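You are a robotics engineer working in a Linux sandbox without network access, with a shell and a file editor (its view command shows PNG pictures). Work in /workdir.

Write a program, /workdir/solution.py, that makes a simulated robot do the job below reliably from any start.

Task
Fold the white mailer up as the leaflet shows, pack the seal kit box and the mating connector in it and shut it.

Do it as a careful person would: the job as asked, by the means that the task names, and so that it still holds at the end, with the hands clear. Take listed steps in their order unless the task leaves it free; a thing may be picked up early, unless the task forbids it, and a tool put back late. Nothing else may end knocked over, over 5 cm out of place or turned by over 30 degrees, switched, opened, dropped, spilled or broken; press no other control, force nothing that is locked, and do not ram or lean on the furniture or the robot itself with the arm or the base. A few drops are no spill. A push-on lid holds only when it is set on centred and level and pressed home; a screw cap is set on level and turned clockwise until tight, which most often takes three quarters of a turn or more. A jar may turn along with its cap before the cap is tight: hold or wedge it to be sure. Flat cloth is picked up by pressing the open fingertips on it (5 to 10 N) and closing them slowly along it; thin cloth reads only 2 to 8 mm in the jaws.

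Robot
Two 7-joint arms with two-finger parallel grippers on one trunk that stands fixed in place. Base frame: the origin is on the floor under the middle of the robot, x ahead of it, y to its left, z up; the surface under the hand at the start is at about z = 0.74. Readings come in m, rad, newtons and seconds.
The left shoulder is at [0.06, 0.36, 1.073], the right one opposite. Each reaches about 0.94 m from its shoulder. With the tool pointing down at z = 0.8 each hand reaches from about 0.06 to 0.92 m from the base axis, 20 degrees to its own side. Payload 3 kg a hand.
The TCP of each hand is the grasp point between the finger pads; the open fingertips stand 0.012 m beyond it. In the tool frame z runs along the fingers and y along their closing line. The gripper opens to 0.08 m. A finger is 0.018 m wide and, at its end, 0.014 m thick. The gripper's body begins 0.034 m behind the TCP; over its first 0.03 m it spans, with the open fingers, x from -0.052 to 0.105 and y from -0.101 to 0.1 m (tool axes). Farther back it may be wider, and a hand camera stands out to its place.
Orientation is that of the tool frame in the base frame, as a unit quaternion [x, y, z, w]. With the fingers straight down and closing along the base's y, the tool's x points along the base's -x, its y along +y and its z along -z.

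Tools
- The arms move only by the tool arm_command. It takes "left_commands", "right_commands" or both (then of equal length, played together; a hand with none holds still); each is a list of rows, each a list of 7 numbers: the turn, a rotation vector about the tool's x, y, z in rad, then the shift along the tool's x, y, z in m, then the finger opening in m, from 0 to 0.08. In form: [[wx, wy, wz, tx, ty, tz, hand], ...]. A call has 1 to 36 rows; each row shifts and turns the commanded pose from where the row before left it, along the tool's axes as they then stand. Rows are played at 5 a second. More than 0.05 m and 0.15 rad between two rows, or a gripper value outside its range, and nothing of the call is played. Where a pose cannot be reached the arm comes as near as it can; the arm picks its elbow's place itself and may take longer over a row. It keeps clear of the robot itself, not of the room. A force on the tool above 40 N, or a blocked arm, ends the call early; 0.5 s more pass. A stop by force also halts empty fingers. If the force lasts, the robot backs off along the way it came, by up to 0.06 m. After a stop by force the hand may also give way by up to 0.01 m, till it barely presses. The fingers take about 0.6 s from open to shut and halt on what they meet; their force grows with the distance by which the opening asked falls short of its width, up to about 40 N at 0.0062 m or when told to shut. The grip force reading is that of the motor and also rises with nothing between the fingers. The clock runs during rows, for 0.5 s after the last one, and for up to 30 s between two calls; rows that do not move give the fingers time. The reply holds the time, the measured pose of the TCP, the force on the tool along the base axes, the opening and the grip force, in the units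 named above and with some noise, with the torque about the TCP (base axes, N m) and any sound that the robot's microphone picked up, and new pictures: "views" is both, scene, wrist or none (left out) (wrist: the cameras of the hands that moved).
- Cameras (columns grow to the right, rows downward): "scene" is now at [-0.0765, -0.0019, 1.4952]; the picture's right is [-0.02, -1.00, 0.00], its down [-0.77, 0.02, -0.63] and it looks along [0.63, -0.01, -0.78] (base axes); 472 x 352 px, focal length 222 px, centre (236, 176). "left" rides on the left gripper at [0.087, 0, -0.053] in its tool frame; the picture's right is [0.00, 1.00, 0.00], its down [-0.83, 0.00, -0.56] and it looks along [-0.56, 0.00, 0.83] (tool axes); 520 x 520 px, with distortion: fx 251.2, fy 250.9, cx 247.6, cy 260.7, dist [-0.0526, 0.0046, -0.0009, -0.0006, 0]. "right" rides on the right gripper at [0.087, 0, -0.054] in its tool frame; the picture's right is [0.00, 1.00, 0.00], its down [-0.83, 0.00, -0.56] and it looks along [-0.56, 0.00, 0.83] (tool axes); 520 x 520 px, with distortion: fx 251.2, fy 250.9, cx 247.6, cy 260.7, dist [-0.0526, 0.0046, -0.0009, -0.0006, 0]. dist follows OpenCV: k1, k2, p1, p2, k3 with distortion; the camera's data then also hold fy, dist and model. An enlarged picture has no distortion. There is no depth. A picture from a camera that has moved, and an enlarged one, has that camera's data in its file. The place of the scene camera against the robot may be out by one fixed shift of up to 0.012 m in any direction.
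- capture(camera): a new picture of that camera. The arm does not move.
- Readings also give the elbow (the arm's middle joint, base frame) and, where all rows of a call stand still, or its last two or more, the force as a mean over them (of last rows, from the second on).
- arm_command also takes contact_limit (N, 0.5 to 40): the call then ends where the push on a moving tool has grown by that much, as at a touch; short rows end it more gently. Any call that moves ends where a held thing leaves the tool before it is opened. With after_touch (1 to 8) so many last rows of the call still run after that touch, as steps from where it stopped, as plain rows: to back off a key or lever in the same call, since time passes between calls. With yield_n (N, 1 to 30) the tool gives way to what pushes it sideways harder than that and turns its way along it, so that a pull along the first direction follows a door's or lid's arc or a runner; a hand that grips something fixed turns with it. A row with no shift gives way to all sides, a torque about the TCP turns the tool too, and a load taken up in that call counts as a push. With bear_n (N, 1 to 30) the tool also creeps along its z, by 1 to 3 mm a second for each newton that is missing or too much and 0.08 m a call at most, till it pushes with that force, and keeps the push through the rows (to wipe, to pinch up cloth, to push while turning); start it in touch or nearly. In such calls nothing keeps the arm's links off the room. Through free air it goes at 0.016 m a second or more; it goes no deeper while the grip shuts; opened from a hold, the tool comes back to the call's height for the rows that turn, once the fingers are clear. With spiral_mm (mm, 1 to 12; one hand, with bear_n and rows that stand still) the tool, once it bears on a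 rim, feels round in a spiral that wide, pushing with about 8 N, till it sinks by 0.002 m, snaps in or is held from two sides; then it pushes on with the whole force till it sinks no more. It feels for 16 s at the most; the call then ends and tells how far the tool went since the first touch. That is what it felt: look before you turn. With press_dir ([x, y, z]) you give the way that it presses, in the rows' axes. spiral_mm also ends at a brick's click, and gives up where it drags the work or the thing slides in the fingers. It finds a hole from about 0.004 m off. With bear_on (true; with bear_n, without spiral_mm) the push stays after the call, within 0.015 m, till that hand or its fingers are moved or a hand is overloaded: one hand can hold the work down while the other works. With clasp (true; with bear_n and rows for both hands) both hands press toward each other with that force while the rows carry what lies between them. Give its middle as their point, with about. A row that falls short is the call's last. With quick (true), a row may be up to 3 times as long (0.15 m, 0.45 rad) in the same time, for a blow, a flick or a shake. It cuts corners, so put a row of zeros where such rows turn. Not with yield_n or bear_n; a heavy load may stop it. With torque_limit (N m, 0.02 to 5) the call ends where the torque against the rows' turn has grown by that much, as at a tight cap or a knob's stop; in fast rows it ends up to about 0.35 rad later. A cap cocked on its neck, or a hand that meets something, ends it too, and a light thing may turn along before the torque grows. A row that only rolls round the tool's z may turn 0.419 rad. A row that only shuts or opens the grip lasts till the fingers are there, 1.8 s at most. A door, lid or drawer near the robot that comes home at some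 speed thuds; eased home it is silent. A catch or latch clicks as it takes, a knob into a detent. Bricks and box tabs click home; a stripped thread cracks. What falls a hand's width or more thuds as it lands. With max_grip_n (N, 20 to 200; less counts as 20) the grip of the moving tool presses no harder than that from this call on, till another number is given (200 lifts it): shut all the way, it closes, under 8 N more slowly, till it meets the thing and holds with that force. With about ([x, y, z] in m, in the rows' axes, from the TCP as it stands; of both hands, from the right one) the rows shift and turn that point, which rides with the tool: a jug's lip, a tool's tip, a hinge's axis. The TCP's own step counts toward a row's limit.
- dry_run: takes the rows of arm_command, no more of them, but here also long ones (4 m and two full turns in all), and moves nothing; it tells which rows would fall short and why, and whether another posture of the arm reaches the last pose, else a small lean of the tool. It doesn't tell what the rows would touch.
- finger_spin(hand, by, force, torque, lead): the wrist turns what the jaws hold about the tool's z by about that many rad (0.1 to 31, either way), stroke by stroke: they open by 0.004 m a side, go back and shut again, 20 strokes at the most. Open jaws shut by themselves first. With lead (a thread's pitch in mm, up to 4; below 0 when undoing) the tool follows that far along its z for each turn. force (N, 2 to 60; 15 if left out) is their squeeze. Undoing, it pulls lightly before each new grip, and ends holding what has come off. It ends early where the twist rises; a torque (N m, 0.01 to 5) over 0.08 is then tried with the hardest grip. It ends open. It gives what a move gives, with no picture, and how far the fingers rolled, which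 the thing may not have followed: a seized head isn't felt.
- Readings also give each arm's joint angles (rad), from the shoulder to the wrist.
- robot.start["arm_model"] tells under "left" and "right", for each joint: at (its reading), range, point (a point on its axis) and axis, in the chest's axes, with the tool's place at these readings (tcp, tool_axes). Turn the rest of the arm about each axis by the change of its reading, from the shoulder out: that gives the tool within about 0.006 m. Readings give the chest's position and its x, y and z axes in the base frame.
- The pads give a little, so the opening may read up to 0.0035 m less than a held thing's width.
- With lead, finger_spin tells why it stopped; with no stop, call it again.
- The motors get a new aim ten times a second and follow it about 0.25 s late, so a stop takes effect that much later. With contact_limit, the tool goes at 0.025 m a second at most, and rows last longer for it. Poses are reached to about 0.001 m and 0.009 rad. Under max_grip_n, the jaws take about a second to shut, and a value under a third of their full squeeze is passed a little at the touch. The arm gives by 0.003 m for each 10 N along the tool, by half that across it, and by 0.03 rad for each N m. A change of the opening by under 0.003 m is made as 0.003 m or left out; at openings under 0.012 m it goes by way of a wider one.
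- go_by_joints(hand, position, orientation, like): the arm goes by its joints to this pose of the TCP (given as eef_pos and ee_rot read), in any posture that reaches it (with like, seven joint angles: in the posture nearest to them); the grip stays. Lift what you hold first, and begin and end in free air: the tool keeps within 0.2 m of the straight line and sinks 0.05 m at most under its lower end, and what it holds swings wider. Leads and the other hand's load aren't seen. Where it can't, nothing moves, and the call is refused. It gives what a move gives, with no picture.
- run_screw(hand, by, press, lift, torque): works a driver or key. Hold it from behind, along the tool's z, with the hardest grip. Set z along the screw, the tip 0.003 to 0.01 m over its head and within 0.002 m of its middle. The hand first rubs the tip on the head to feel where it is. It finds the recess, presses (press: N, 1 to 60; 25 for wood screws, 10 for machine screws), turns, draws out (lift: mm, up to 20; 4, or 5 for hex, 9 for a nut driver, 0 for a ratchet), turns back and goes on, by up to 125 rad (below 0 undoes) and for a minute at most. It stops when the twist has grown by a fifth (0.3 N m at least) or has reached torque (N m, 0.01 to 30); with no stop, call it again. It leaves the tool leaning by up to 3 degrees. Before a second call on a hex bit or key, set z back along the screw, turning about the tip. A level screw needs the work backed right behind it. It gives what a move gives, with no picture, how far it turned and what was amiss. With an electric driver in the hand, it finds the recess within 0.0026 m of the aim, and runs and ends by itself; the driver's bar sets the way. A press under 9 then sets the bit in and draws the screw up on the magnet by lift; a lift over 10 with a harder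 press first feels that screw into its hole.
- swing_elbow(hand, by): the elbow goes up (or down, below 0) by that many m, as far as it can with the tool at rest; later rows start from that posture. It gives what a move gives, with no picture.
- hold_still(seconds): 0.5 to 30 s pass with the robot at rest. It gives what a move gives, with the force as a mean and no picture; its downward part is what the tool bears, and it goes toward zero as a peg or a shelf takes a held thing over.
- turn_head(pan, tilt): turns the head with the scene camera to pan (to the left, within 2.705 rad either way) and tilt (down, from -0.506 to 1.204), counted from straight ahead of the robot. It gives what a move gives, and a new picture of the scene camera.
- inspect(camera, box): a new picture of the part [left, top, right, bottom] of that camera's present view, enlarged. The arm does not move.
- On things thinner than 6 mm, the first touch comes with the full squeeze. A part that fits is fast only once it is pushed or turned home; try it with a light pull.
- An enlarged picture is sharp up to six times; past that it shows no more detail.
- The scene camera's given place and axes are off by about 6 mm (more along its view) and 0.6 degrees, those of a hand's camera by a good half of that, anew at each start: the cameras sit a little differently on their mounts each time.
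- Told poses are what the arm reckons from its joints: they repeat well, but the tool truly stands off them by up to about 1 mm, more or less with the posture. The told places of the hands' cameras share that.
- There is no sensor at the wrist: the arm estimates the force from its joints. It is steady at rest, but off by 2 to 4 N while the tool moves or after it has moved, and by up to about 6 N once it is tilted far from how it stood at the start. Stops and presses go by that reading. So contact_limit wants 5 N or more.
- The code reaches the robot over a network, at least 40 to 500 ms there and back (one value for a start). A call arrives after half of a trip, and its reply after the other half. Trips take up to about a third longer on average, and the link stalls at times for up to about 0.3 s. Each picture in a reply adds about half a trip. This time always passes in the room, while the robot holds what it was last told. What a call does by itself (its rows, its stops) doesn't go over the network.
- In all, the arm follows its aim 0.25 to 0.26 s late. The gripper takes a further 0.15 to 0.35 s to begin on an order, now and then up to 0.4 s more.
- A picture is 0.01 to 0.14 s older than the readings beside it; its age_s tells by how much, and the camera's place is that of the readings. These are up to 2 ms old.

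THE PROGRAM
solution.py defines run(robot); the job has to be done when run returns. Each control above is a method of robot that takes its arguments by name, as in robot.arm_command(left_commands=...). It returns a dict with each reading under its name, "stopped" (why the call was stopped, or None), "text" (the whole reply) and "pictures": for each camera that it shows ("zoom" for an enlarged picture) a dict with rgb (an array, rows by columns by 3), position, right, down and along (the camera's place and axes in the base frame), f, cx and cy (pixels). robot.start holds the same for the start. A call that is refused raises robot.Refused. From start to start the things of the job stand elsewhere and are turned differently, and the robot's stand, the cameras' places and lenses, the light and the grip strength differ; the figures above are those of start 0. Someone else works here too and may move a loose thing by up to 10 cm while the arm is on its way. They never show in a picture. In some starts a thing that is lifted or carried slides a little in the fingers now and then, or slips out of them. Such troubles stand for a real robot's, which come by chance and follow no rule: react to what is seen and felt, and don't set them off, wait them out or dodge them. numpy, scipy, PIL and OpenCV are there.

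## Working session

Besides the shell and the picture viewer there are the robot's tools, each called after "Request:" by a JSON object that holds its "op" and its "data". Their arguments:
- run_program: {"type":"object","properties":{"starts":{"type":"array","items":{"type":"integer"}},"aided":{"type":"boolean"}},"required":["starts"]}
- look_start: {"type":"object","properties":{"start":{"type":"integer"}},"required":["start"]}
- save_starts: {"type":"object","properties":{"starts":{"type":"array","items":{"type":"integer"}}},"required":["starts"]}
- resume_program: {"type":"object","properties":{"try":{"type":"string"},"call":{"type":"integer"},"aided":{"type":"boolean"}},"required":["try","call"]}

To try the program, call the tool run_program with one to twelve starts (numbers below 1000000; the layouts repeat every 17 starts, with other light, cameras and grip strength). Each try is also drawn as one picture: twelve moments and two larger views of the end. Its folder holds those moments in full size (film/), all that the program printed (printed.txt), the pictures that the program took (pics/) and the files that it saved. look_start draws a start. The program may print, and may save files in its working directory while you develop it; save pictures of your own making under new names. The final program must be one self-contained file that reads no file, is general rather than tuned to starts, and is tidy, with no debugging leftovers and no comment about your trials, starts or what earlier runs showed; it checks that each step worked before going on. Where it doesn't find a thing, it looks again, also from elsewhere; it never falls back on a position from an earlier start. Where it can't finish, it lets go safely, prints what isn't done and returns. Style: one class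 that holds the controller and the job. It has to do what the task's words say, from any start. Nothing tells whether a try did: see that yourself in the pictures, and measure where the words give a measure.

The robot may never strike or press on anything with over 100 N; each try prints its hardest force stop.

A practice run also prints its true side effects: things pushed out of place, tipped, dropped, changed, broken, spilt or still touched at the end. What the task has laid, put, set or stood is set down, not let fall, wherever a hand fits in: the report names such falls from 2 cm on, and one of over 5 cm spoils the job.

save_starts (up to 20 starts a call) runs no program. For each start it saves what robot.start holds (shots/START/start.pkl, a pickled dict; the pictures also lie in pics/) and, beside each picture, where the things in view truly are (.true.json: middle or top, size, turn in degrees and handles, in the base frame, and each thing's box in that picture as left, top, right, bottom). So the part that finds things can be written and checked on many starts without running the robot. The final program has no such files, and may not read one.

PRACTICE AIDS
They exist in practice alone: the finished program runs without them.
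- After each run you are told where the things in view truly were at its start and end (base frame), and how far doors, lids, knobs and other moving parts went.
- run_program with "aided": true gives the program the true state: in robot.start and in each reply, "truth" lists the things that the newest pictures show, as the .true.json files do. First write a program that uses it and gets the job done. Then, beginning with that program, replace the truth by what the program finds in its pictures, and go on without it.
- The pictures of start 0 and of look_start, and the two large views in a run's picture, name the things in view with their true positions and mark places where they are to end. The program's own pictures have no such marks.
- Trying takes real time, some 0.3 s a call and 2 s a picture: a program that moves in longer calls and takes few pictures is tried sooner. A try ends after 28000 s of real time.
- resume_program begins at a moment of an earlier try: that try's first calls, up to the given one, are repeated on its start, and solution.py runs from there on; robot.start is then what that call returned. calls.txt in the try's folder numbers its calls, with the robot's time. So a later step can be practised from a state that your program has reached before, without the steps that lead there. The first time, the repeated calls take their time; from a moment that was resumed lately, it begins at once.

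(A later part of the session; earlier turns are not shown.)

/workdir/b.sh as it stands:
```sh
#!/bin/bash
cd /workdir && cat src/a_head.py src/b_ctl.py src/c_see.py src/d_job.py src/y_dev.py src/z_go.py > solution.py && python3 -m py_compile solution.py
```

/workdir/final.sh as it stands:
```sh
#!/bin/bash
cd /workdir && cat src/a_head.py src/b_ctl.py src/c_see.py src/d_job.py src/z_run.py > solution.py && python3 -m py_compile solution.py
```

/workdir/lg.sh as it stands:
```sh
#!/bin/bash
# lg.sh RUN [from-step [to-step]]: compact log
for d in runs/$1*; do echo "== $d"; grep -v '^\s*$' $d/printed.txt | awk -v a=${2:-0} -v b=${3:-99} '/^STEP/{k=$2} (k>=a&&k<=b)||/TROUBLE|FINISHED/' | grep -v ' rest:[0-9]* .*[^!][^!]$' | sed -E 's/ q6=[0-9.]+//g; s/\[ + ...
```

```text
truly, at the end (base frame, m): white mailer middle [0.508, 0.002, 0.741], turned -178.0 degrees; seal kit box middle [0.527, -0.001, 0.752], turned 93.0 degrees; white mailer inside top [0.509, -0.002, 0.743], turned -178.0 degrees; white mailer front wall middle [0.506, 0.056, 0.774], turned to 89.2 degrees (shut 90.0, open 0.0); white mailer tuck flap middle [0.506, 0.053, 0.773], turned to 88.2 degrees (shut 90.0, open 0.0); white mailer back wall middle [0.511, -0.051, 0.774], turned to 91.1 degrees (shut 90.0, open 0.0); white mailer right back ear middle [0.425, -0.031, 0.772], turned to 89.5 degrees (shut 90.0, open 0.0); white mailer right front ear middle [0.422, 0.029, 0.773], turned to 89.5 degrees (shut 90.0, open 0.0); white mailer lid middle [0.508, 0.002, 0.804], turned to 91.4 degrees (shut 90.0, open 0.0); white mailer left front ear middle [0.592, 0.036, 0.773], turned to 89.5 degrees (shut 90.0, open 0.0); white mailer right wall top middle [0.423, -0.002, 0.807], turned to 89.0 degrees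 (shut 90.0, open 0.0); white mailer right lid wing middle [0.435, -0.002, 0.78], turned to 98.3 degrees (shut 90.0, open 0.0); white mailer left wall top middle [0.594, 0.006, 0.807], turned to 89.8 degrees (shut 90.0, open 0.0); white mailer right inner wall middle [0.427, -0.001, 0.775], turned to 90.3 degrees (shut 90.0, open 0.0); white mailer right outer wall middle [0.42, -0.002, 0.774], turned to 89.6 degrees (shut 90.0, open 0.0); white mailer left lid wing middle [0.585, 0.004, 0.78], turned to 89.9 degrees (shut 90.0, open 0.0)
truly, parts that move: white mailer left inner wall turns from 90 (shut) to 0 (open) degrees: 0 at the start, 0 to 109.4 on the way, 89.6 at the end; white mailer left wall top turns from 90 (shut) to 0 (open) degrees: 0 at the start, 0 to 99.2 on the way, 89.8 at the end; white mailer left outer wall turns from 90 (shut) to 0 (open) degrees: -0 at the start, -0 to 90.4 on the way, 89.6 at the end; white mailer left front ear turns from 90 (shut) to 0 (open) degrees: -0 at the start, -0 to 152.7 on the way, 89.5 at the end; white mailer left back ear turns from 90 (shut) to 0 (open) degrees: 0 at the start, -1.2 to 149 on the way, 89.5 at the end; white mailer right front ear turns from 90 (shut) to 0 (open) degrees: -0 at the start, -0 to 150.8 on the way, 89.5 at the end; white mailer front wall turns from 90 (shut) to 0 (open) degrees: 0 at the start, 0 to 130.6 on the way, 89.2 at the end; white mailer left lid wing turns from 90 (shut) to 0 (open) degrees: 0 at the start, 0 to 161.1 on the way, 89.9 at the end
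Done: the mailer is folded, packed and shut.

start 50: the program ran to its end; ended at 1166 s after 375 calls; force stops 0; side effects: none; picture: runs/066_start50/film.png
truly, at the start (base frame, m): white mailer middle [0.495, -0.163, 0.741], turned -99.0 degrees; seal kit box middle [0.39, 0.157, 0.749], turned -41.0 degrees; white mailer inside top [0.499, -0.163, 0.743], turned -99.0 degrees; mating connector middle [0.532, -0.467, 0.75], turned 95.0 degrees; white mailer left inner wall middle [0.524, 0.027, 0.741], turned to 0.0 degrees (shut 90.0, open 0.0); white mailer left wall top middle [0.519, -0.008, 0.741], turned to 0.0 degrees (shut 90.0, open 0.0); white mailer left back ear middle [0.595, -0.068, 0.741], turned to 0.0 degrees (shut 90.0, open 0.0); white mailer left outer wall middle [0.513, -0.043, 0.741], turned to -0.0 degrees (shut 90.0, open 0.0); white mailer left lid wing middle [0.68, -0.09, 0.741], turned to 0.0 degrees (shut 90.0, open 0.0); white mailer right inner wall middle [0.465, -0.353, 0.741], turned to 0.0 degrees (shut 90.0, open 0.0); white mailer right wall top middle [0.47, -0.318, 0.741], turned to 0.0 degrees (shut 90.0, open 0.0); white mailer left front ear middle [0.427, -0.042, 0.741], turned to -0.0 degrees (shut 90.0, open 0.0); white mailer right outer wall middle [0.476, -0.282, 0.741], turned to -0.0 degrees (shut 90.0, open 0.0); mailer leaflet middle [0.892, -0.111, 0.873], turned -89.0 degrees; white mailer right front ear middle [0.394, -0.257, 0.741], turned to -0.0 degrees (shut 90.0, open 0.0); white mailer right back ear middle [0.562, -0.283, 0.741], turned to 0.0 degrees (shut 90.0, open 0.0)
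truly, at the end (base frame, m): white mailer middle [0.51, 0.004, 0.741], turned -174.0 degrees; seal kit box middle [0.527, 0.002, 0.752], turned -84.0 degrees; white mailer inside top [0.511, 0.0, 0.743], turned -174.0 degrees; white mailer front wall middle [0.504, 0.059, 0.774], turned to 89.2 degrees (shut 90.0, open 0.0); white mailer tuck flap middle [0.505, 0.056, 0.773], turned to 88.2 degrees (shut 90.0, open 0.0); white mailer back wall middle [0.516, -0.049, 0.774], turned to 91.2 degrees (shut 90.0, open 0.0); white mailer right back ear middle [0.429, -0.034, 0.772], turned to 89.5 degrees (shut 90.0, open 0.0); white mailer left front ear middle [0.592, 0.044, 0.773], turned to 89.5 degrees (shut 90.0, open 0.0); white mailer right front ear middle [0.422, 0.026, 0.773], turned to 89.5 degrees (shut 90.0, open 0.0); white mailer lid middle [0.51, 0.004, 0.804], turned to 91.4 degrees (shut 90.0, open 0.0); white mailer right wall top middle [0.425, -0.005, 0.807], turned to 89.5 degrees (shut 90.0, open 0.0); white mailer left wall top middle [0.595, 0.014, 0.807], turned to 88.0 degrees (shut 90.0, open 0.0); white mailer right lid wing middle [0.437, -0.005, 0.78], turned to 97.4 degrees (shut 90.0, open 0.0); white mailer right inner wall middle [0.429, -0.004, 0.775], turned to 89.9 degrees (shut 90.0, open 0.0); white mailer right outer wall middle [0.422, -0.005, 0.774], turned to 89.6 degrees (shut 90.0, open 0.0); white mailer left lid wing middle [0.584, 0.011, 0.78], turned to 97.1 degrees (shut 90.0, open 0.0)
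truly, parts that move: white mailer left inner wall turns from 90 (shut) to 0 (open) degrees: 0 at the start, 0 to 138.6 on the way, 91.3 at the end; white mailer left wall top turns from 90 (shut) to 0 (open) degrees: 0 at the start, -0.8 to 91.1 on the way, 88 at the end; white mailer left back ear turns from 90 (shut) to 0 (open) degrees: 0 at the start, -4.8 to 154.2 on the way, 89.5 at the end; white mailer left outer wall turns from 90 (shut) to 0 (open) degrees: -0 at the start, -0 to 90.5 on the way, 89.6 at the end; white mailer left lid wing turns from 90 (shut) to 0 (open) degrees: 0 at the start, -0.1 to 162.1 on the way, 97.1 at the end; white mailer right inner wall turns from 90 (shut) to 0 (open) degrees: 0 at the start, 0 to 123.8 on the way, 89.9 at the end; white mailer right wall top turns from 90 (shut) to 0 (open) degrees: 0 at the start, 0 to 91.2 on the way, 89.5 at the end; white mailer left front ear turns from 90 (shut) to 0 (open) degrees: -0 at the start, -0 to 150.4 on the way, 89.5 at the end
Trouble in folding the left side: the tabs of a side wall did not click home
Done: the mailer is folded, packed and shut.
```

```bash
cd /workdir && cat > ends.py <<'E'
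import cv2, numpy as np, glob, sys
tiles=[]
for d in sorted(glob.glob(f'runs/{sys.argv[1]}_*')):
    z=sorted(glob.glob(d+'/pics/*_zoom.png'))
    # the last looks: ... held wing, after wing, approach, after lowering, approach, shut, final
    a=cv2.resize(cv2.imread(z[-8]),(236,176)); b=cv2.resize(cv2.imread(z[-1]),(236,176))
    t=np.hstack([a,b]); cv2.putText(t,d[-7:],(3,14),0,.5,(0,255,255),1); tiles.append(t)
tiles+=[tiles[0]*0]*(-len(tiles)%3)
cv2.imwrite('pics/b.png',np.vstack([np.hstack(tiles[i:i+3]) for i in range(0,len(tiles),3)]))
E
python3 ends.py 066
```

```text
(no output)
```

View /workdir/pics/b.png

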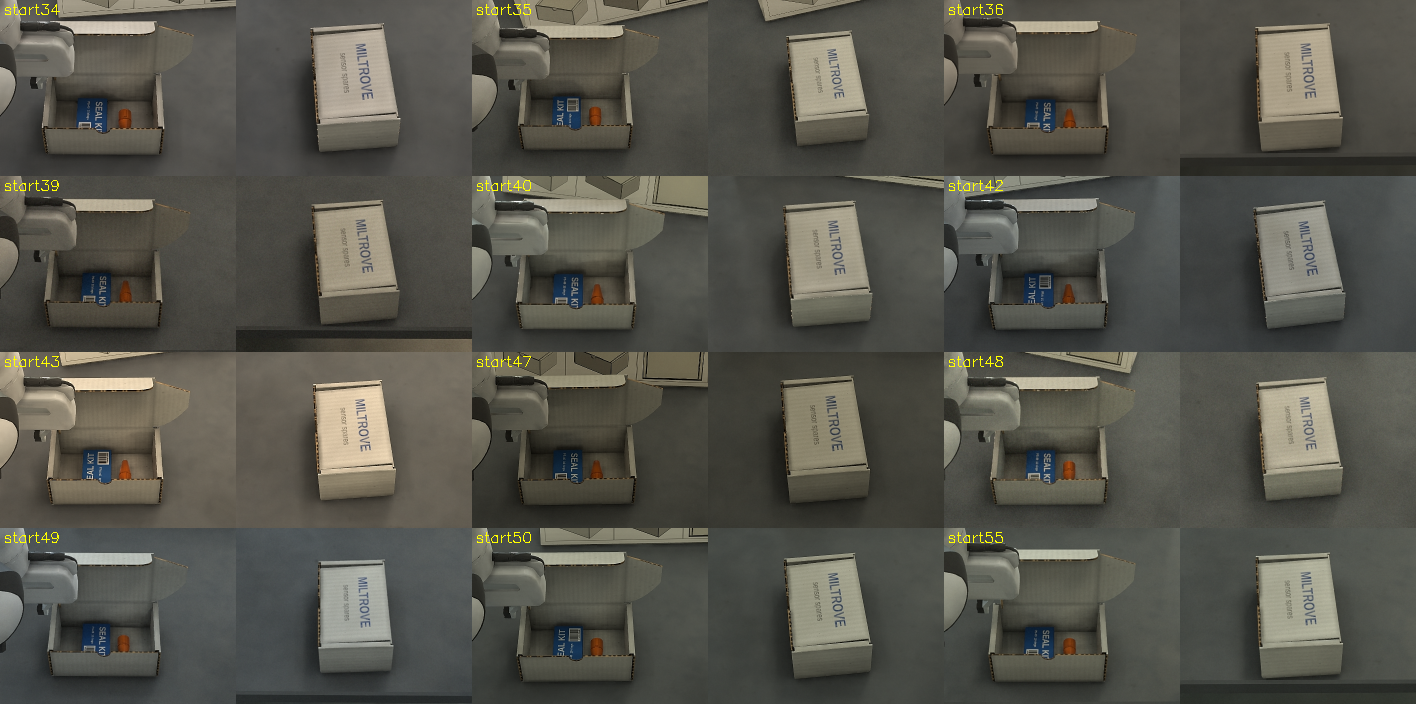

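```bash
cd /workdir && ./b.sh
```

```text
(no output)
```

Request:
{"op": "run_program", "data": {"starts": [50,39], "aided": true}}

```text
start 50: the program ran to its end; ended at 844 s after 251 calls; force stops 0; side effects: none; picture: runs/067_start50/film.png
truly, at the start (base frame, m): white mailer middle [0.495, -0.163, 0.741], turned -99.0 degrees; seal kit box middle [0.39, 0.157, 0.749], turned -41.0 degrees; white mailer inside top [0.499, -0.163, 0.743], turned -99.0 degrees; mating connector middle [0.532, -0.467, 0.75], turned 95.0 degrees; white mailer left inner wall middle [0.524, 0.027, 0.741], turned to 0.0 degrees (shut 90.0, open 0.0); white mailer left wall top middle [0.519, -0.008, 0.741], turned to 0.0 degrees (shut 90.0, open 0.0); white mailer left back ear middle [0.595, -0.068, 0.741], turned to 0.0 degrees (shut 90.0, open 0.0); white mailer left outer wall middle [0.513, -0.043, 0.741], turned to -0.0 degrees (shut 90.0, open 0.0); white mailer left lid wing middle [0.68, -0.09, 0.741], turned to 0.0 degrees (shut 90.0, open 0.0); white mailer right inner wall middle [0.465, -0.353, 0.741], turned to 0.0 degrees (shut 90.0, open 0.0); white mailer right wall top middle [0.47, -0.318, 0.741], turned to 0.0 degrees (shut 90.0, open 0.0); white mailer left front ear middle [0.427, -0.042, 0.741], turned to -0.0 degrees (shut 90.0, open 0.0); white mailer right outer wall middle [0.476, -0.282, 0.741], turned to -0.0 degrees (shut 90.0, open 0.0); mailer leaflet middle [0.892, -0.111, 0.873], turned -89.0 degrees; white mailer right front ear middle [0.394, -0.257, 0.741], turned to -0.0 degrees (shut 90.0, open 0.0); white mailer right back ear middle [0.562, -0.283, 0.741], turned to 0.0 degrees (shut 90.0, open 0.0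)
truly, at the end (base frame, m): white mailer middle [0.51, 0.002, 0.741], turned -174.0 degrees; seal kit box middle [0.527, -0.001, 0.752], turned -84.0 degrees; white mailer inside top [0.51, -0.002, 0.743], turned -174.0 degrees; white mailer front wall middle [0.504, 0.057, 0.774], turned to 89.2 degrees (shut 90.0, open 0.0); white mailer tuck flap middle [0.505, 0.054, 0.773], turned to 88.2 degrees (shut 90.0, open 0.0); white mailer back wall middle [0.515, -0.051, 0.774], turned to 91.2 degrees (shut 90.0, open 0.0); white mailer right back ear middle [0.428, -0.035, 0.772], turned to 89.5 degrees (shut 90.0, open 0.0); white mailer left front ear middle [0.592, 0.041, 0.773], turned to 89.5 degrees (shut 90.0, open 0.0); white mailer right front ear middle [0.422, 0.024, 0.773], turned to 89.5 degrees (shut 90.0, open 0.0); white mailer right wall top middle [0.425, -0.006, 0.807], turned to 89.3 degrees (shut 90.0, open 0.0); white mailer lid middle [0.51, 0.002, 0.804], turned to 91.4 degrees (shut 90.0, open 0.0); white mailer left wall top middle [0.595, 0.011, 0.807], turned to 89.4 degrees (shut 90.0, open 0.0); white mailer right lid wing middle [0.437, -0.006, 0.78], turned to 98.2 degrees (shut 90.0, open 0.0); white mailer right inner wall middle [0.429, -0.006, 0.775], turned to 90.1 degrees (shut 90.0, open 0.0); white mailer right outer wall middle [0.422, -0.006, 0.774], turned to 89.6 degrees (shut 90.0, open 0.0); white mailer left lid wing middle [0.583, 0.008, 0.78], turned to 97.9 degrees (shut 90.0, open 0.0)
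truly, parts that move: white mailer left inner wall turns from 90 (shut) to 0 (open) degrees: 0 at the start, 0 to 99.8 on the way, 89.9 at the end; white mailer left wall top turns from 90 (shut) to 0 (open) degrees: 0 at the start, -0.3 to 99.2 on the way, 89.4 at the end; white mailer left back ear turns from 90 (shut) to 0 (open) degrees: 0 at the start, -5.3 to 148.4 on the way, 89.5 at the end; white mailer left outer wall turns from 90 (shut) to 0 (open) degrees: -0 at the start, -0 to 90.4 on the way, 89.6 at the end; white mailer left lid wing turns from 90 (shut) to 0 (open) degrees: 0 at the start, 0 to 163.3 on the way, 97.9 at the end; white mailer right inner wall turns from 90 (shut) to 0 (open) degrees: 0 at the start, 0 to 121.2 on the way, 90.1 at the end; white mailer right wall top turns from 90 (shut) to 0 (open) degrees: 0 at the start, 0 to 91 on the way, 89.3 at the end; white mailer left front ear turns from 90 (shut) to 0 (open) degrees: -0 at the start, -0 to 153.3 on the way, 89.5 at the end

start 39: the program ran to its end; ended at 952 s after 287 calls; force stops 0; side effects: none; picture: runs/067_start39/film.png
truly, at the start (base frame, m): white mailer middle [0.663, -0.2, 0.741], turned 113.0 degrees; seal kit box middle [0.565, 0.202, 0.749], turned 138.0 degrees; white mailer inside top [0.659, -0.202, 0.743], turned 113.0 degrees; mating connector middle [0.495, -0.435, 0.75], turned -69.0 degrees; white mailer left lid wing middle [0.546, -0.361, 0.741], turned to 0.0 degrees (shut 90.0, open 0.0); white mailer lid middle [0.505, -0.269, 0.741], turned to -0.0 degrees (shut 90.0, open 0.0); white mailer left back ear middle [0.628, -0.334, 0.741], turned to 0.0 degrees (shut 90.0, open 0.0); white mailer tuck flap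 middle [0.431, -0.301, 0.741], turned to -0.0 degrees (shut 90.0, open 0.0); white mailer back wall middle [0.583, -0.235, 0.741], turned to -0.0 degrees (shut 90.0, open 0.0); white mailer right lid wing middle [0.465, -0.176, 0.741], turned to 0.0 degrees (shut 90.0, open 0.0); white mailer left outer wall middle [0.711, -0.311, 0.741], turned to -0.0 degrees (shut 90.0, open 0.0); white mailer right inner wall middle [0.586, -0.024, 0.741], turned to 0.0 degrees (shut 90.0, open 0.0); white mailer left wall top middle [0.725, -0.344, 0.741], turned to 0.0 degrees (shut 90.0, open 0.0); white mailer right wall top middle [0.6, -0.056, 0.741], turned to 0.0 degrees (shut 90.0, open 0.0); white mailer left inner wall middle [0.739, -0.377, 0.741], turned to 0.0 degrees (shut 90.0, open 0.0); white mailer right back ear middle [0.541, -0.134, 0.741], turned to 0.0 degrees (shut 90.0, open 0.0)
truly, at the end (base frame, m): white mailer middle [0.528, 0.004, 0.741], turned -173.0 degrees; seal kit box middle [0.547, 0.002, 0.752], turned 96.0 degrees; white mailer inside top [0.528, 0.0, 0.743], turned -173.0 degrees; white mailer front wall middle [0.522, 0.058, 0.774], turned to 89.2 degrees (shut 90.0, open 0.0); white mailer tuck flap middle [0.522, 0.055, 0.773], turned to 88.3 degrees (shut 90.0, open 0.0); white mailer back wall middle [0.534, -0.049, 0.774], turned to 91.2 degrees (shut 90.0, open 0.0); white mailer right front ear middle [0.44, 0.025, 0.773], turned to 89.5 degrees (shut 90.0, open 0.0); white mailer right wall top middle [0.443, -0.006, 0.807], turned to 88.8 degrees (shut 90.0, open 0.0); white mailer left front ear middle [0.609, 0.044, 0.773], turned to 89.5 degrees (shut 90.0, open 0.0); white mailer lid middle [0.528, 0.004, 0.804], turned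 to 91.4 degrees (shut 90.0, open 0.0); white mailer right lid wing middle [0.454, -0.006, 0.78], turned to 95.1 degrees (shut 90.0, open 0.0); white mailer right inner wall middle [0.447, -0.005, 0.775], turned to 90.5 degrees (shut 90.0, open 0.0); white mailer right outer wall middle [0.44, -0.006, 0.774], turned to 89.6 degrees (shut 90.0, open 0.0); white mailer left wall top middle [0.613, 0.014, 0.807], turned to 89.4 degrees (shut 90.0, open 0.0); white mailer left lid wing middle [0.601, 0.011, 0.781], turned to 99.5 degrees (shut 90.0, open 0.0); white mailer left inner wall middle [0.609, 0.013, 0.775], turned to 89.9 degrees (shut 90.0, open 0.0)
truly, parts that move: white mailer left lid wing turns from 90 (shut) to 0 (open) degrees: 0 at the start, 0 to 165.9 on the way, 99.5 at the end; white mailer lid turns from 90 (shut) to 0 (open) degrees: -0 at the start, -4.3 to 91.4 on the way, 91.4 at the end; white mailer left back ear turns from 90 (shut) to 0 (open) degrees: 0 at the start, -5.4 to 149.6 on the way, 89.5 at the end; white mailer tuck flap turns from 90 (shut) to 0 (open) degrees: -0 at the start, -0 to 112.3 on the way, 88.3 at the end; white mailer back wall turns from 90 (shut) to 0 (open) degrees: -0 at the start, -0 to 138.4 on the way, 91.2 at the end; white mailer right lid wing turns from 90 (shut) to 0 (open) degrees: 0 at the start, -1.5 to 159.4 on the way, 95.1 at the end; white mailer left outer wall turns from 90 (shut) to 0 (open) degrees: -0 at the start, -0 to 90.4 on the way, 89.6 at the end; white mailer right inner wall turns from 90 (shut) to 0 (open) degrees: 0 at the start, 0 to 121 on the way, 90.5 at the end
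```

```bash
cd /workdir && ./final.sh; grep -hE "Trouble|TROUBLE|FINISHED|agree fit" runs/067_*/printed.txt | cut -c1-190; grep -c fold_side_wall runs/067_*/printed.txt
```

```text
Trouble in folding the flap and the left wing: not folded far enough (tuck)
FINISHED
FINISHED
runs/067_start39/printed.txt:46
runs/067_start50/printed.txt:36
```

```bash
cd /workdir; cmp solution.py sol_066.py && echo same; W=190 ./lg.sh 067_start39 8 8 | grep -v "withdraw\|take_front\|leave_front\|carry\|agree" | head -30; grep -n "inspect\|hold_still" runs/066_start50/calls.txt | awk '{printf "%s:%s:%s ", $1,$2,substr($4,1,1)}' | sed -E 's/[0-9]+:([0-9]+:)/\1/g'; echo; ls runs/066_start50/film | tr '\n' ' '
```

```text
same
== runs/067_start39
STEP 8 folding the flap and the left wing call 213 t=611
 #218 [626] fold_tuck:947 l: e=[0 1 0] F=[2 -2 1] g=0.0 z=218.0 | bw=90 fw=90 off(2.1,0.6,0) tilt=1
 #219 [630] fold_tuck:948 l: e=[0 0 2] F=[2 -2 3] g=62.0 z=154.2 | bw=90 fw=88 lid=10 tf=112 off(2.0,0.7,-0.3)
 #221 [650] fold_tuck:950 l: e=[0 0 1] F=[1 -2 -1] g=49.6 z=232.1 | bw=91 fw=89 tf=67 off(2.1,0.6,0)
 #222 [657] fold_wing:962 l: e=[1 0 1] F=[2 -4 0] g=0.0 z=124.7 | bw=91 fw=89 off(2.1,0.6,0)
 #223 [663] fold_wing:963 l: e=[2 0 1] F=[4 -4 1] g=0.0 z=127.9 q=[0.4 0.4 -0. 2.4 2.4 1.1 0.3] | fw=89 lid=-4 tf=67 w+=158 off(0.5,3.5,1.8) tilt=1
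 #225 [687] fold_wing:965 l: e=[1 -1 1] F=[3 -5 1] g=0.0 z=134.2 | bw=89 fw=88 w+=96 off(2.8,0.6,0) tilt=1
#230 look24 s8 0.67/356 moved=3.0 at=[528.6 20.1] -90 off(1.8,-1.6,-0.5) lid=-3/nan tuck=48/67 wing+=102/96 | tf=67 w+=96
Trouble in folding the flap and the left wing: not folded far enough (tuck)
#234 look25 s8 0.75/362 moved=0.2 at=[528.6 20. ] -90 off(2.0,-1.6,-0.5) lid=-2/nan tuck=66/67 wing+=102/96 | tf=67 w+=96
 #239 [724] fold_tuck:947 l: e=[0 0 0] F=[3 -1 0] g=0.0 z=218.2 | bw=89 fw=89 tf=66 w+=96 off(5.0,1.5,0.3) tilt=1
 #240 [729] fold_tuck:948 l: e=[1 0 1] F=[1 -4 1] g=62.0 z=153.6 | bw=90 fw=88 lid=3 tf=112 w+=96 off(5.3,1.6,0.6)
 #242 [749] fold_tuck:950 l: e=[1 0 1] F=[3 -2 1] g=50.2 z=232.7 | bw=90 fw=88 tf=67 w+=96 off(5.3,1.6,0.6)
 #243 [756] fold_wing:962 l: e=[1 -1 1] F=[1 -4 0] g=0.0 z=125.2 | bw=90 fw=88 w+=96 off(5.1,0.6,0)
 #244 [762] fold_wing:963 l: e=[1 -1 1] F=[2 -5 1] g=0.0 z=128.2 q=[0.4 0.4 -0. 2.4 2.4 1.1 0.3] | fw=89 lid=-4 tf=67 w+=166 off(4.2,1.7,0.7)
 #246 [786] fold_wing:965 l: e=[0 -1 2] F=[1 -6 0] g=0.0 z=135.1 | bw=89 fw=88 w+=100 off(5.0,0.6,0)
#250 look27 s8 0.76/356 moved=4.3 at=[528.4 23.1] -90 off(1.9,-1.4,-0.4) lid=-1/nan tuck=67/67 wing+=102/100 | tf=67 w+=100
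FINISHED
4:7.5:i 12:21.7:i 14:22.4:i 15:22.9:i 24:41.1:h 29:48.1:i 30:48.5:i 31:48.8:i 40:81.3:i 45:97.6:i 50:111.6:i 52:115.3:i 63:170.4:h 69:189.4:i 71:195.0:i 76:241.1:h 80:251.6:i 82:257.4:i 85:264.1:i 90:299.2:h 93:323.4:h 98:339.2:i 127:411.2:i 129:418.2:i 132:424.8:i 137:460.3:h 140:484.6:h 143:491.5:i 257:777.4:i 259:783.1:i 286:852.0:i 287:854.1:i 296:868.4:i 304:884.6:i 305:885.0:i 314:900.2:i 322:915.4:i 324:920.3:i 329:950.9:h 333:989.0:h 338:1004.6:i 340:1009.0:i 344:1045.9:h 347:1054.0:i 352:1072.8:i 354:1079.1:i 356:1089.8:h 358:1095.4:i 360:1099.6:i 365:1136.0:h 370:1156.7:h 371:1156.8:i 375:1166.1:i 
00_0s.png 01_27s.png 02_70s.png 03_97s.png 04_145s.png 05_257s.png 06_384s.png 07_538s.png 08_742s.png 09_873s.png 10_1046s.png 11_1166s.png 
```

```bash
cd /workdir && cmp solution.py sol_066.py && echo SAME && wc -l solution.py && python3 -m py_compile solution.py && grep -nE "open\(|pickle|truth|imwrite|\.save\(|start [0-9]|trial|debug|TODO" solution.py; grep -nE "^(class|def|import|from) " solution.py
```

```text
SAME
1101 solution.py
7:import cv2
8:import numpy as np
9:from scipy.optimize import least_squares
10:from scipy.spatial.transform import Rotation
42:def sin(degrees):
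46:def cos(degrees):
50:def wrap(degrees):
54:def spin(vector):
59:def turn(axis, degrees):
63:def rigid(R=np.eye(3), point=(0, 0, 0)):
69:def shift(x, y, z):
73:def place(R, point, at=TIP):
78:def about(axis, degrees, point):
82:def apply(T, points):
86:def yaw_of(T):
90:def tool(camera, lean=0, toward=0):
95:def lean_and_roll(R, near):
104:def project(view, points):
109:def sample(image, pixels):
114:def blank_panels():
139:def blank_edges():
158:def panel_frames(box, folds):
171:def on_panels(frames, numbers, points):
175:class MailerJob:
1100:def run(robot):
```

```bash
cd /workdir && sed -n 1,380p solution.py
```

```text
"""Fold a roll-end mailer, pack the seal kit and the connector, and shut it.

Lengths are in mm and angles in degrees. Folds are planned in the mailer's frame: its origin is on
the table under the middle of the base, y points to the lid and z up. The holding hand works on the
-x side and the folding hand on the +x side; mirroring the frame swaps them.
"""
import cv2
import numpy as np
from scipy.optimize import least_squares
from scipy.spatial.transform import Rotation

TABLE = 740.0
WORLD = np.eye(4)
MIRROR = np.diag([-1., 1, 1, 1])
SIDE = {'left': 1, 'right': -1}
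STIFFNESS = 2.45        # of an arm along its tool, N for each mm
SHOULDER = (60, 360)    # x and y of the left one
MIDDLE = (0, 50, 0)     # middle of the flat blank
REST_JOINTS = [0.05, -0.13, -0.15, 2.58, 0.68, 0.87, -0.59]     # either arm, with its hand out at the side

# Points of the hand, in the tool frame.
TIP = (0, 0, 12)
EDGE = (-9, 0, 12)      # the fingertips' edge away from the camera
NEAR = (9, 0, 12)       # the fingertips' edge on the camera's side
SHUT_TIPS = np.array([(x, y, 0) for x in (-9, 9) for y in (-14.3, 14.3)])
HULL = np.array([(x, y, z) for xs, half, zs in (((-20, 20), 100, (-34, -107)), ((-52,), 15, (-43, -80)), ((108,), 15, (-48, -82)))
                 for x in xs for y in (-half, half) for z in zs], float)

# How far a camera's true mount may be off the told one: three turns and three shifts.
MOUNT_SPREAD = {'scene': (0.6,) * 3 + (10,) * 3, 'left': (0.35,) * 3 + (3,) * 3, 'right': (0.35,) * 3 + (3,) * 3}

# Hand, size, range of its colour (OpenCV's HSV), height of the fingertips in the grip, and x of its place in the mailer.
ITEMS = {
    'seal kit box': dict(hand='left', size=(84, 48, 19), colour=((98, 110, 25), (118, 255, 255)), grip=7, slot=-16),
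    'mating connector': dict(hand='right', size=(51, 18, 20), colour=((3, 135, 25), (14, 255, 255)), grip=4.5, slot=32),
}

# The largest angle that a crease can show, where that is not 116 degrees.
STOPS = {'tip': 24, 'lid': 92, 'tuck': 92}


def sin(degrees):
    return np.sin(np.radians(degrees))


def cos(degrees):
    return np.cos(np.radians(degrees))


def wrap(degrees):
    return (degrees + 180) % 360 - 180


def spin(vector):
    """Rotation matrix of a rotation vector in degrees."""
    return cv2.Rodrigues(np.radians(np.asarray(vector, float)))[0]


def turn(axis, degrees):
    return spin(np.eye(3)['xyz'.index(axis)] * degrees)


def rigid(R=np.eye(3), point=(0, 0, 0)):
    T = np.eye(4)
    T[:3, :3], T[:3, 3] = R, point
    return T


def shift(x, y, z):
    return rigid(point=(x, y, z))


def place(R, point, at=TIP):
    """Pose with orientation R that puts its own point `at` on `point`."""
    return rigid(R, np.asarray(point, float) - R @ np.asarray(at, float))


def about(axis, degrees, point):
    return place(turn(axis, degrees), point, point)


def apply(T, points):
    return np.asarray(points, float) @ T[:3, :3].T + T[:3, 3]


def yaw_of(T):
    return np.degrees(np.arctan2(-T[0, 1], T[1, 1]))


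def tool(camera, lean=0, toward=0):
    """Fingers down with the camera at azimuth `camera`, then the wrist leant toward azimuth `toward`."""
    return turn('z', toward) @ turn('y', lean) @ turn('z', camera - toward) @ np.diag([1., -1, -1])


def lean_and_roll(R, near):
    """An orientation as a lean (rotation vector) and the camera's azimuth closest to `near`."""
    axis = np.cross((0, 0, -1), R[:, 2])
    size = np.linalg.norm(axis)
    lean = axis / max(size, 1e-9) * np.degrees(np.arctan2(size, -R[2, 2]))
    camera = spin(-lean) @ R[:, 0]
    return np.r_[lean, near + wrap(np.degrees(np.arctan2(camera[1], camera[0])) - near)]


def project(view, points):
    seen = (np.asarray(points, float) - view['pose'][:3, 3]) @ view['pose'][:3, :3]
    return view['centre'] + view['f'] * seen[..., :2] / np.maximum(seen[..., 2:], 1)


def sample(image, pixels):
    pixels = np.float32(pixels - 0.5)
    return cv2.remap(image, pixels[..., 0], pixels[..., 1], cv2.INTER_LINEAR)


def blank_panels():
    """The blank: name -> (parent, point on the crease, direction away from the crease, convex outline)."""
    def strip(half, near, far):
        return [(-half, near), (half, near), (half, far), (-half, far)]

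    panels = {
        'base': (None, (0, 0), (0, 1), strip(88.2, -54, 54)),
        'front': ('base', (0, -54), (0, -1), strip(85, -54, -118.5)),
        'back': ('base', (0, 54), (0, 1), strip(85, 54, 119)),
        'lid': ('back', (0, 119), (0, 1), strip(77.3, 119, 223.7)),
        'tuck': ('lid', (0, 223.7), (0, 1), [(-72, 223.7), (72, 223.7), (72, 259), (66, 275), (50, 281.3), (-50, 281.3), (-66, 275), (-72, 259)]),
    }
    ear = np.array([(85, 116.5), (109.5, 114.5), (134.3, 100.3), (134.3, 60), (130, 56.5), (85, 56.5)])
    for mark, side in (('-', -1), ('+', 1)):
        for name, parent, outline in (
                ('front ear', 'front', ear * (1, -1)),
                ('back ear', 'back', ear),
                ('wing', 'lid', [(77.3, 121.5), (86, 123), (95, 127), (110, 139), (120, 151), (131.5, 166.5), (131.5, 197), (77.3, 216.5)]),
                ('outer', 'base', [(88.2, -55.3), (153.3, -55.3), (153.3, 55.3), (88.2, 55.3)]),
                ('top', 'outer' + mark, [(153.3, -53), (160, -53), (160, 53), (153.3, 53)]),
                ('inner', 'top' + mark, [(160, -51.5), (222.3, -48.2), (222.3, 48.2), (160, 51.5)])):
            panels[name + mark] = (parent, (side * outline[0][0], 0), (side, 0), np.multiply(outline, (side, 1)))
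    return {name: (*panel[:3], cv2.convexHull(np.float32(panel[3]))[:, 0]) for name, panel in panels.items()}


def blank_edges():
    """Points along the panels' outlines: panel number, place, outward direction, and whether the card is cut there."""
    outlines = [panel[3] for panel in PANELS.values()]
    found = []
    for number, outline in enumerate(outlines):
        for start, end in zip(outline, np.roll(outline, -1, 0)):
            length = np.linalg.norm(end - start)
            outward = np.array([end[1] - start[1], start[0] - end[0]]) / length
            for along in np.arange(2.5, length - 2, 4):
                point = start + (end - start) * along / length
                cut = all(cv2.pointPolygonTest(other, (point + outward).tolist(), False) < 0 for other in outlines)
                found.append((number, (*point, 0), (*outward, 0), cut))
    return [np.array(column) for column in zip(*found)]


PANELS = blank_panels()
EDGE_PANEL, EDGE_POINT, EDGE_OUT, EDGE_CUT = blank_edges()


def panel_frames(box, folds):
    """For each panel, the transform from the flat blank to where it is with these fold angles.

    The angle 'tip' raises the base about the back crease while the lid's side lies on the table.
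    """
    tip = folds.get('tip', 0)
    frames = {None: box @ shift(0, 0, 1.5) @ about('x', -tip, (0, 54, 0))}
    for name, (parent, (x, y), (u, v), _) in PANELS.items():
        angle = folds.get(name, 0) + tip * (name == 'back')
        frames[name] = frames[parent] @ place(spin(np.array((v, -u, 0)) * angle), (x, y, 0), (x, y, 0))
    return np.array([frames[name] for name in PANELS])


def on_panels(frames, numbers, points):
    return np.einsum('nij,nj->ni', frames[numbers, :3, :3], points) + frames[numbers, :3, 3]


class MailerJob:
    def __init__(self, robot):
        self.robot, self.state = robot, robot.start
        self.aim = {hand: self.measured(hand) for hand in SIDE}
        self.roll = {hand: lean_and_roll(self.aim[hand][:3, :3], 180)[3] for hand in SIDE}
        self.gap = {hand: float(np.clip(self.opening(hand), 0, 80)) for hand in SIDE}
        self.mount = {camera: np.eye(4) for camera in MOUNT_SPREAD}
        self.scene = None
        self.box, self.folds = shift(550, 0, TABLE), {}
        self.edge, self.far = 0, 2000
        self.holder, self.folder = 'left', 'right'
        self.clicks = 0
        self.load = None

    # ------------------------------------------------------------------ the arms

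    def measured(self, hand):
        return rigid(Rotation.from_quat(self.state[hand + '_ee_rot']).as_matrix(), 1000 * np.array(self.state[hand + '_eef_pos']))

    def opening(self, hand):
        return 1000 * self.state[hand + '_opening']

    def world(self, pose, frame=None):
        """A pose in the mailer's frame as a pose in the base frame; a mirrored frame mirrors the hand too."""
        pose = (self.box if frame is None else frame) @ pose
        return pose @ np.diag([1, np.sign(np.linalg.det(pose)), 1, 1])

    def local(self, pose):
        return self.world(pose, np.linalg.inv(self.box))

    def set_holder(self, hand):
        if hand != self.holder:
            self.holder, self.folder = self.folder, self.holder
            self.box = self.box @ MIRROR
            self.folds = {name.translate(str.maketrans('+-', '-+')): angle for name, angle in self.folds.items()}

    def rows(self, paths, speed, rate, frame):
        """Cut the hands' paths into rows of arm_command; the hands pass their waypoints together."""
        rows = {hand: [] for hand in paths}
        aim, roll, gap = dict(self.aim), dict(self.roll), dict(self.gap)
        for index in range(max(map(len, paths.values()))):
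            legs, count = {}, 1
            for hand, path in paths.items():
                way = path[index] if index < len(path) else None
                goal, opening = way if isinstance(way, tuple) else (way, None) if isinstance(way, np.ndarray) else (None, way)
                goal = aim[hand] if goal is None else self.world(goal, frame)
                start = np.r_[aim[hand][:3, 3], lean_and_roll(aim[hand][:3, :3], roll[hand])]
                end = np.r_[goal[:3, 3], lean_and_roll(goal[:3, :3], start[6])]
                if abs(end[6] - start[6]) > 45:
                    end[3:] = lean_and_roll(goal[:3, :3], 180 - 50 * SIDE[hand])
                change = end - start
                seconds = max(np.linalg.norm(change[:3]) / speed, (np.linalg.norm(change[3:6]) + abs(change[6])) / rate)
                count = max(count, int(np.ceil(5 * seconds - 1e-6)))
                legs[hand], roll[hand], gap[hand] = (start, end), end[6], gap[hand] if opening is None else min(opening, 80)
            for hand, (start, end) in legs.items():
                for state in np.linspace(start, end, count + 1)[1:]:
                    pose = rigid(spin(state[3:6]) @ tool(state[6]), state[:3])
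                    if apply(pose, HULL)[:, 2].min() < TABLE - 2:
                        raise RuntimeError('a hand would meet the table')
                    step = np.linalg.inv(aim[hand]) @ pose
                    row = np.r_[Rotation.from_matrix(step[:3, :3]).as_rotvec(), step[:3, 3] / 1000, gap[hand] / 1000]
                    rows[hand].append(row.tolist())
                    aim[hand] = pose
        self.aim, self.roll, self.gap = aim, roll, gap
        return rows

    def move(self, paths, speed=100, rate=40, frame=None, may_stop=False, **options):
        """Play paths, one for each hand named. A waypoint is a pose, an opening, both, or None to wait a row.

        Returns why the move ended early, or None. Unless it may stop, an early end is an error.
        """
        rows = self.rows(paths, speed, rate, frame)
        for first in range(0, max(map(len, rows.values())), 36):
            part = {hand: rows[hand][first:first + 36] for hand in rows}
            self.state = self.robot.arm_command(**{hand + '_commands': part[hand] for hand in part}, **options)
            self.clicks += self.state['text'].count('click')
            stop = self.state['stopped'] or ('out of reach' if 'out of reach' in self.state['text'] else None)
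            if stop:
                self.aim.update({hand: self.measured(hand) for hand in (SIDE if self.state['stopped'] else paths)})
                if may_stop:
                    return stop
                raise RuntimeError(f'a move ended early ({stop})')
        if 'bear_n' in options:
            self.aim.update({hand: self.measured(hand) @ shift(0, 0, options['bear_n'] / STIFFNESS) for hand in paths})
        return None

    def wait(self, seconds):
        self.state = self.robot.hold_still(seconds=seconds)

    # ------------------------------------------------------------------ pictures

    def view(self, camera, picture):
        """A picture without distortion, with its camera's calibrated pose and the pixels that the arms may hide."""
        rgb, f, centre = np.ascontiguousarray(picture['rgb'], np.uint8), picture['f'], np.array((picture['cx'], picture['cy']))
        if picture.get('dist') is not None:
            lens, pinhole = (np.array([[f, 0, centre[0]], [0, fy, centre[1]], [0, 0, 1]]) for fy in (picture['fy'], f))
            rgb = cv2.undistort(rgb, lens, np.array(picture['dist'], float), None, pinhole)
        told = rigid(np.array([picture[axis] for axis in ('right', 'down', 'along')]).T, 1000 * np.array(picture['position']))
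        view = dict(camera=camera, rgb=rgb, grey=np.float32(rgb.mean(2)), f=f, centre=centre, pose=told @ self.mount[camera])
        view['hidden'] = self.arm_mask(view)
        return view

    def arm_mask(self, view):
        mask = np.zeros(view['grey'].shape, np.uint8)
        eye, along = view['pose'][:3, 3], view['pose'][:3, 2]
        for hand in SIDE:
            pose, joints = self.measured(hand), self.joint_places(hand)
            fingers = [(x, y, z) for x in (-12, 12) for y in (-70, 70) for z in (-34, 14)]
            if view['camera'] == hand:
                for part in (HULL[:8], fingers):
                    cv2.fillConvexPoly(mask, cv2.convexHull(np.int32(np.clip(project(view, apply(pose, part)), -3e3, 3e3))), 1)
                continue
            cv2.fillConvexPoly(mask, cv2.convexHull(np.int32(np.clip(project(view, apply(pose, np.r_[HULL * 1.08, fingers])), -3e3, 3e3))), 1)
            chain = [*joints[[1, 3, 5, 6]], apply(pose, (0, 0, -100))]
            for start, end, radius in zip(chain, chain[1:], (110, 100, 80, 65)):
                for point in np.linspace(start, end, 12):
                    depth = (point - eye) @ along
                    if depth > radius:
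                        cv2.circle(mask, np.int32(project(view, point)).tolist(), int(radius * view['f'] / depth), 1, -1)
        mask[:4] = mask[-4:] = mask[:, :4] = mask[:, -4:] = 1
        return mask

    def joint_places(self, hand):
        model, moved, places = self.robot.start['arm_model'][hand], np.eye(4), []
        change = np.degrees(np.subtract(self.state[hand + '_joint angles'], model['at']))
        for point, axis, angle in zip(1000 * np.array(model['point']), np.array(model['axis']), change):
            places.append(apply(moved, point))
            moved = moved @ place(spin(axis * angle), point, point)
        return np.array(places) @ np.array(self.state['chest axes']) + 1000 * np.array(self.state['chest position'])

    def capture(self, camera):
        picture = self.robot.capture(camera=camera)['pictures'][camera]
        view = self.view(camera, picture)
        if camera == 'scene':
            self.scene = view
        return view

    def close_up(self, points=None):
        """An enlarged scene picture of these points, or else of the place where the mailer should be."""
        if points is None:
            points = on_panels(panel_frames(self.box, self.folds), EDGE_PANEL, EDGE_POINT)
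        pixels, size = project(self.scene, points), np.array(self.scene['grey'].shape[::-1])
        half = size / 2 * np.clip(((np.ptp(pixels, axis=0) + 18) / size).max(), 1 / 6, 1)
        middle = np.clip((pixels.min(0) + pixels.max(0)) / 2, half, size - half)
        box = np.r_[middle - half, middle + half].round().astype(int).tolist()
        return self.view('scene', self.robot.inspect(camera='scene', box=box)['pictures']['zoom'])

    def hand_views(self, poses, **options):
        """Bring hands to these poses in the base frame and take their cameras' pictures."""
        self.move({hand: [pose, None, None] for hand, pose in poses.items()}, 200, frame=WORLD, may_stop=True, **options)
        return [self.capture(hand) for hand in poses]

    # ------------------------------------------------------------------ seeing the mailer

    def outline(self, view, box, folds):
        """The card's edges that should show: panel numbers, points, pixels, and normals from the bright side to the dark."""
        frames, eye = panel_frames(box, folds), view['pose'][:3, 3]
        inverse = np.linalg.inv(frames)
        eyes = inverse[:, :3, :3] @ eye + inverse[:, :3, 3]
        faces = np.sign(eyes[:, 2:]) * (0, 0, 1.5)
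        points = EDGE_POINT + faces[EDGE_PANEL]
        places = on_panels(frames, EDGE_PANEL, points)
        pixels = project(view, places)
        along, outward, across = (project(view, on_panels(frames, EDGE_PANEL, points + step)) - pixels
                                  for step in (np.cross(EDGE_OUT, (0, 0, 1)), EDGE_OUT, -2 * faces[EDGE_PANEL]))
        normals = along[:, ::-1] * (1, -1) / np.maximum(np.linalg.norm(along, axis=1, keepdims=True), 1e-6)
        normals *= np.sign((normals * outward).sum(1, keepdims=True))
        thickness = np.maximum((across * normals).sum(1), 0)
        one_pixel = normals @ view['pose'][:3, :2].T * ((places - eye) @ view['pose'][:3, 2:3]) / view['f']

        def reach(targets):
            """How far rays toward the targets run before they meet each panel; 1 is at the target."""
            hits = np.full((len(PANELS), len(targets)), np.inf)
            for number, (*_, corners) in enumerate(PANELS.values()):
                rays = apply(inverse[number], targets) - eyes[number]
                far = (faces[number, 2] - eyes[number, 2]) / np.where(rays[:, 2] == 0, 1e-9, rays[:, 2])
                offsets = (eyes[number] + far[:, None] * rays)[:, None, :2] - corners
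                sides = np.roll(corners, -1, 0) - corners
                inside = (sides[:, 0] * offsets[..., 1] >= sides[:, 1] * offsets[..., 0]).all(1) & (far > 0)
                hits[number, inside] = far[inside]
            return hits

        within, beyond = places - 3 * one_pixel, places + (thickness[:, None] + 3) * one_pixel
        front, behind = reach(within), reach(beyond)
        ground = eye[0] + (beyond[:, 0] - eye[0]) * (eye[2] - TABLE) / np.maximum(eye[2] - beyond[:, 2], 1)
        shows = (front.argmin(0) == EDGE_PANEL) & np.isfinite(front.min(0))
        on_table, on_card = np.isinf(behind.min(0)), np.isfinite(behind.min(0)) & (behind.min(0) > 0.99)
        light = frames[:, 2, 2] * np.sign(eyes[:, 2])
        light[0] *= not (folds.get('outer+') and folds.get('outer-'))       # four walls shade the base
        lighter = light[EDGE_PANEL] - light[behind.argmin(0)]
        rises = on_card & EDGE_CUT & (lighter < -0.5)
        falls = on_table & (ground < self.far) | on_card & EDGE_CUT & (lighter > 0.5) | EDGE_CUT & (thickness > 1.2) & (behind.min(0) > 1)
        far_side = rises & (thickness > 0)
        points[far_side], pixels[far_side] = (EDGE_POINT - faces[EDGE_PANEL])[far_side], (pixels + across)[far_side]
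        normals[rises] *= -1
        keep = shows & (rises | falls)
        return EDGE_PANEL[keep], points[keep], pixels[keep], normals[keep]

    def steps(self, view, pixels, normals, reach):
        """Per edge point: the offset and the contrast of the best step from bright to dark, and whether it is in sight."""
        offsets = np.arange(-reach - 2, reach + 2.1, 0.5)
        lines = pixels[:, None] + offsets[:, None] * normals[:, None]
        profile = np.mean([sample(view['grey'], lines + aside * normals[:, None, ::-1] * (1, -1)) for aside in range(-3, 4)], 0)
        profile = cv2.GaussianBlur(profile, (5, 1), 1.2)
        drop = profile[:, :-2] - profile[:, 2:]
        best = 3 + (drop * np.exp(-0.5 * (offsets[1:-1] / reach) ** 2))[:, 3:-3].argmax(1)
```

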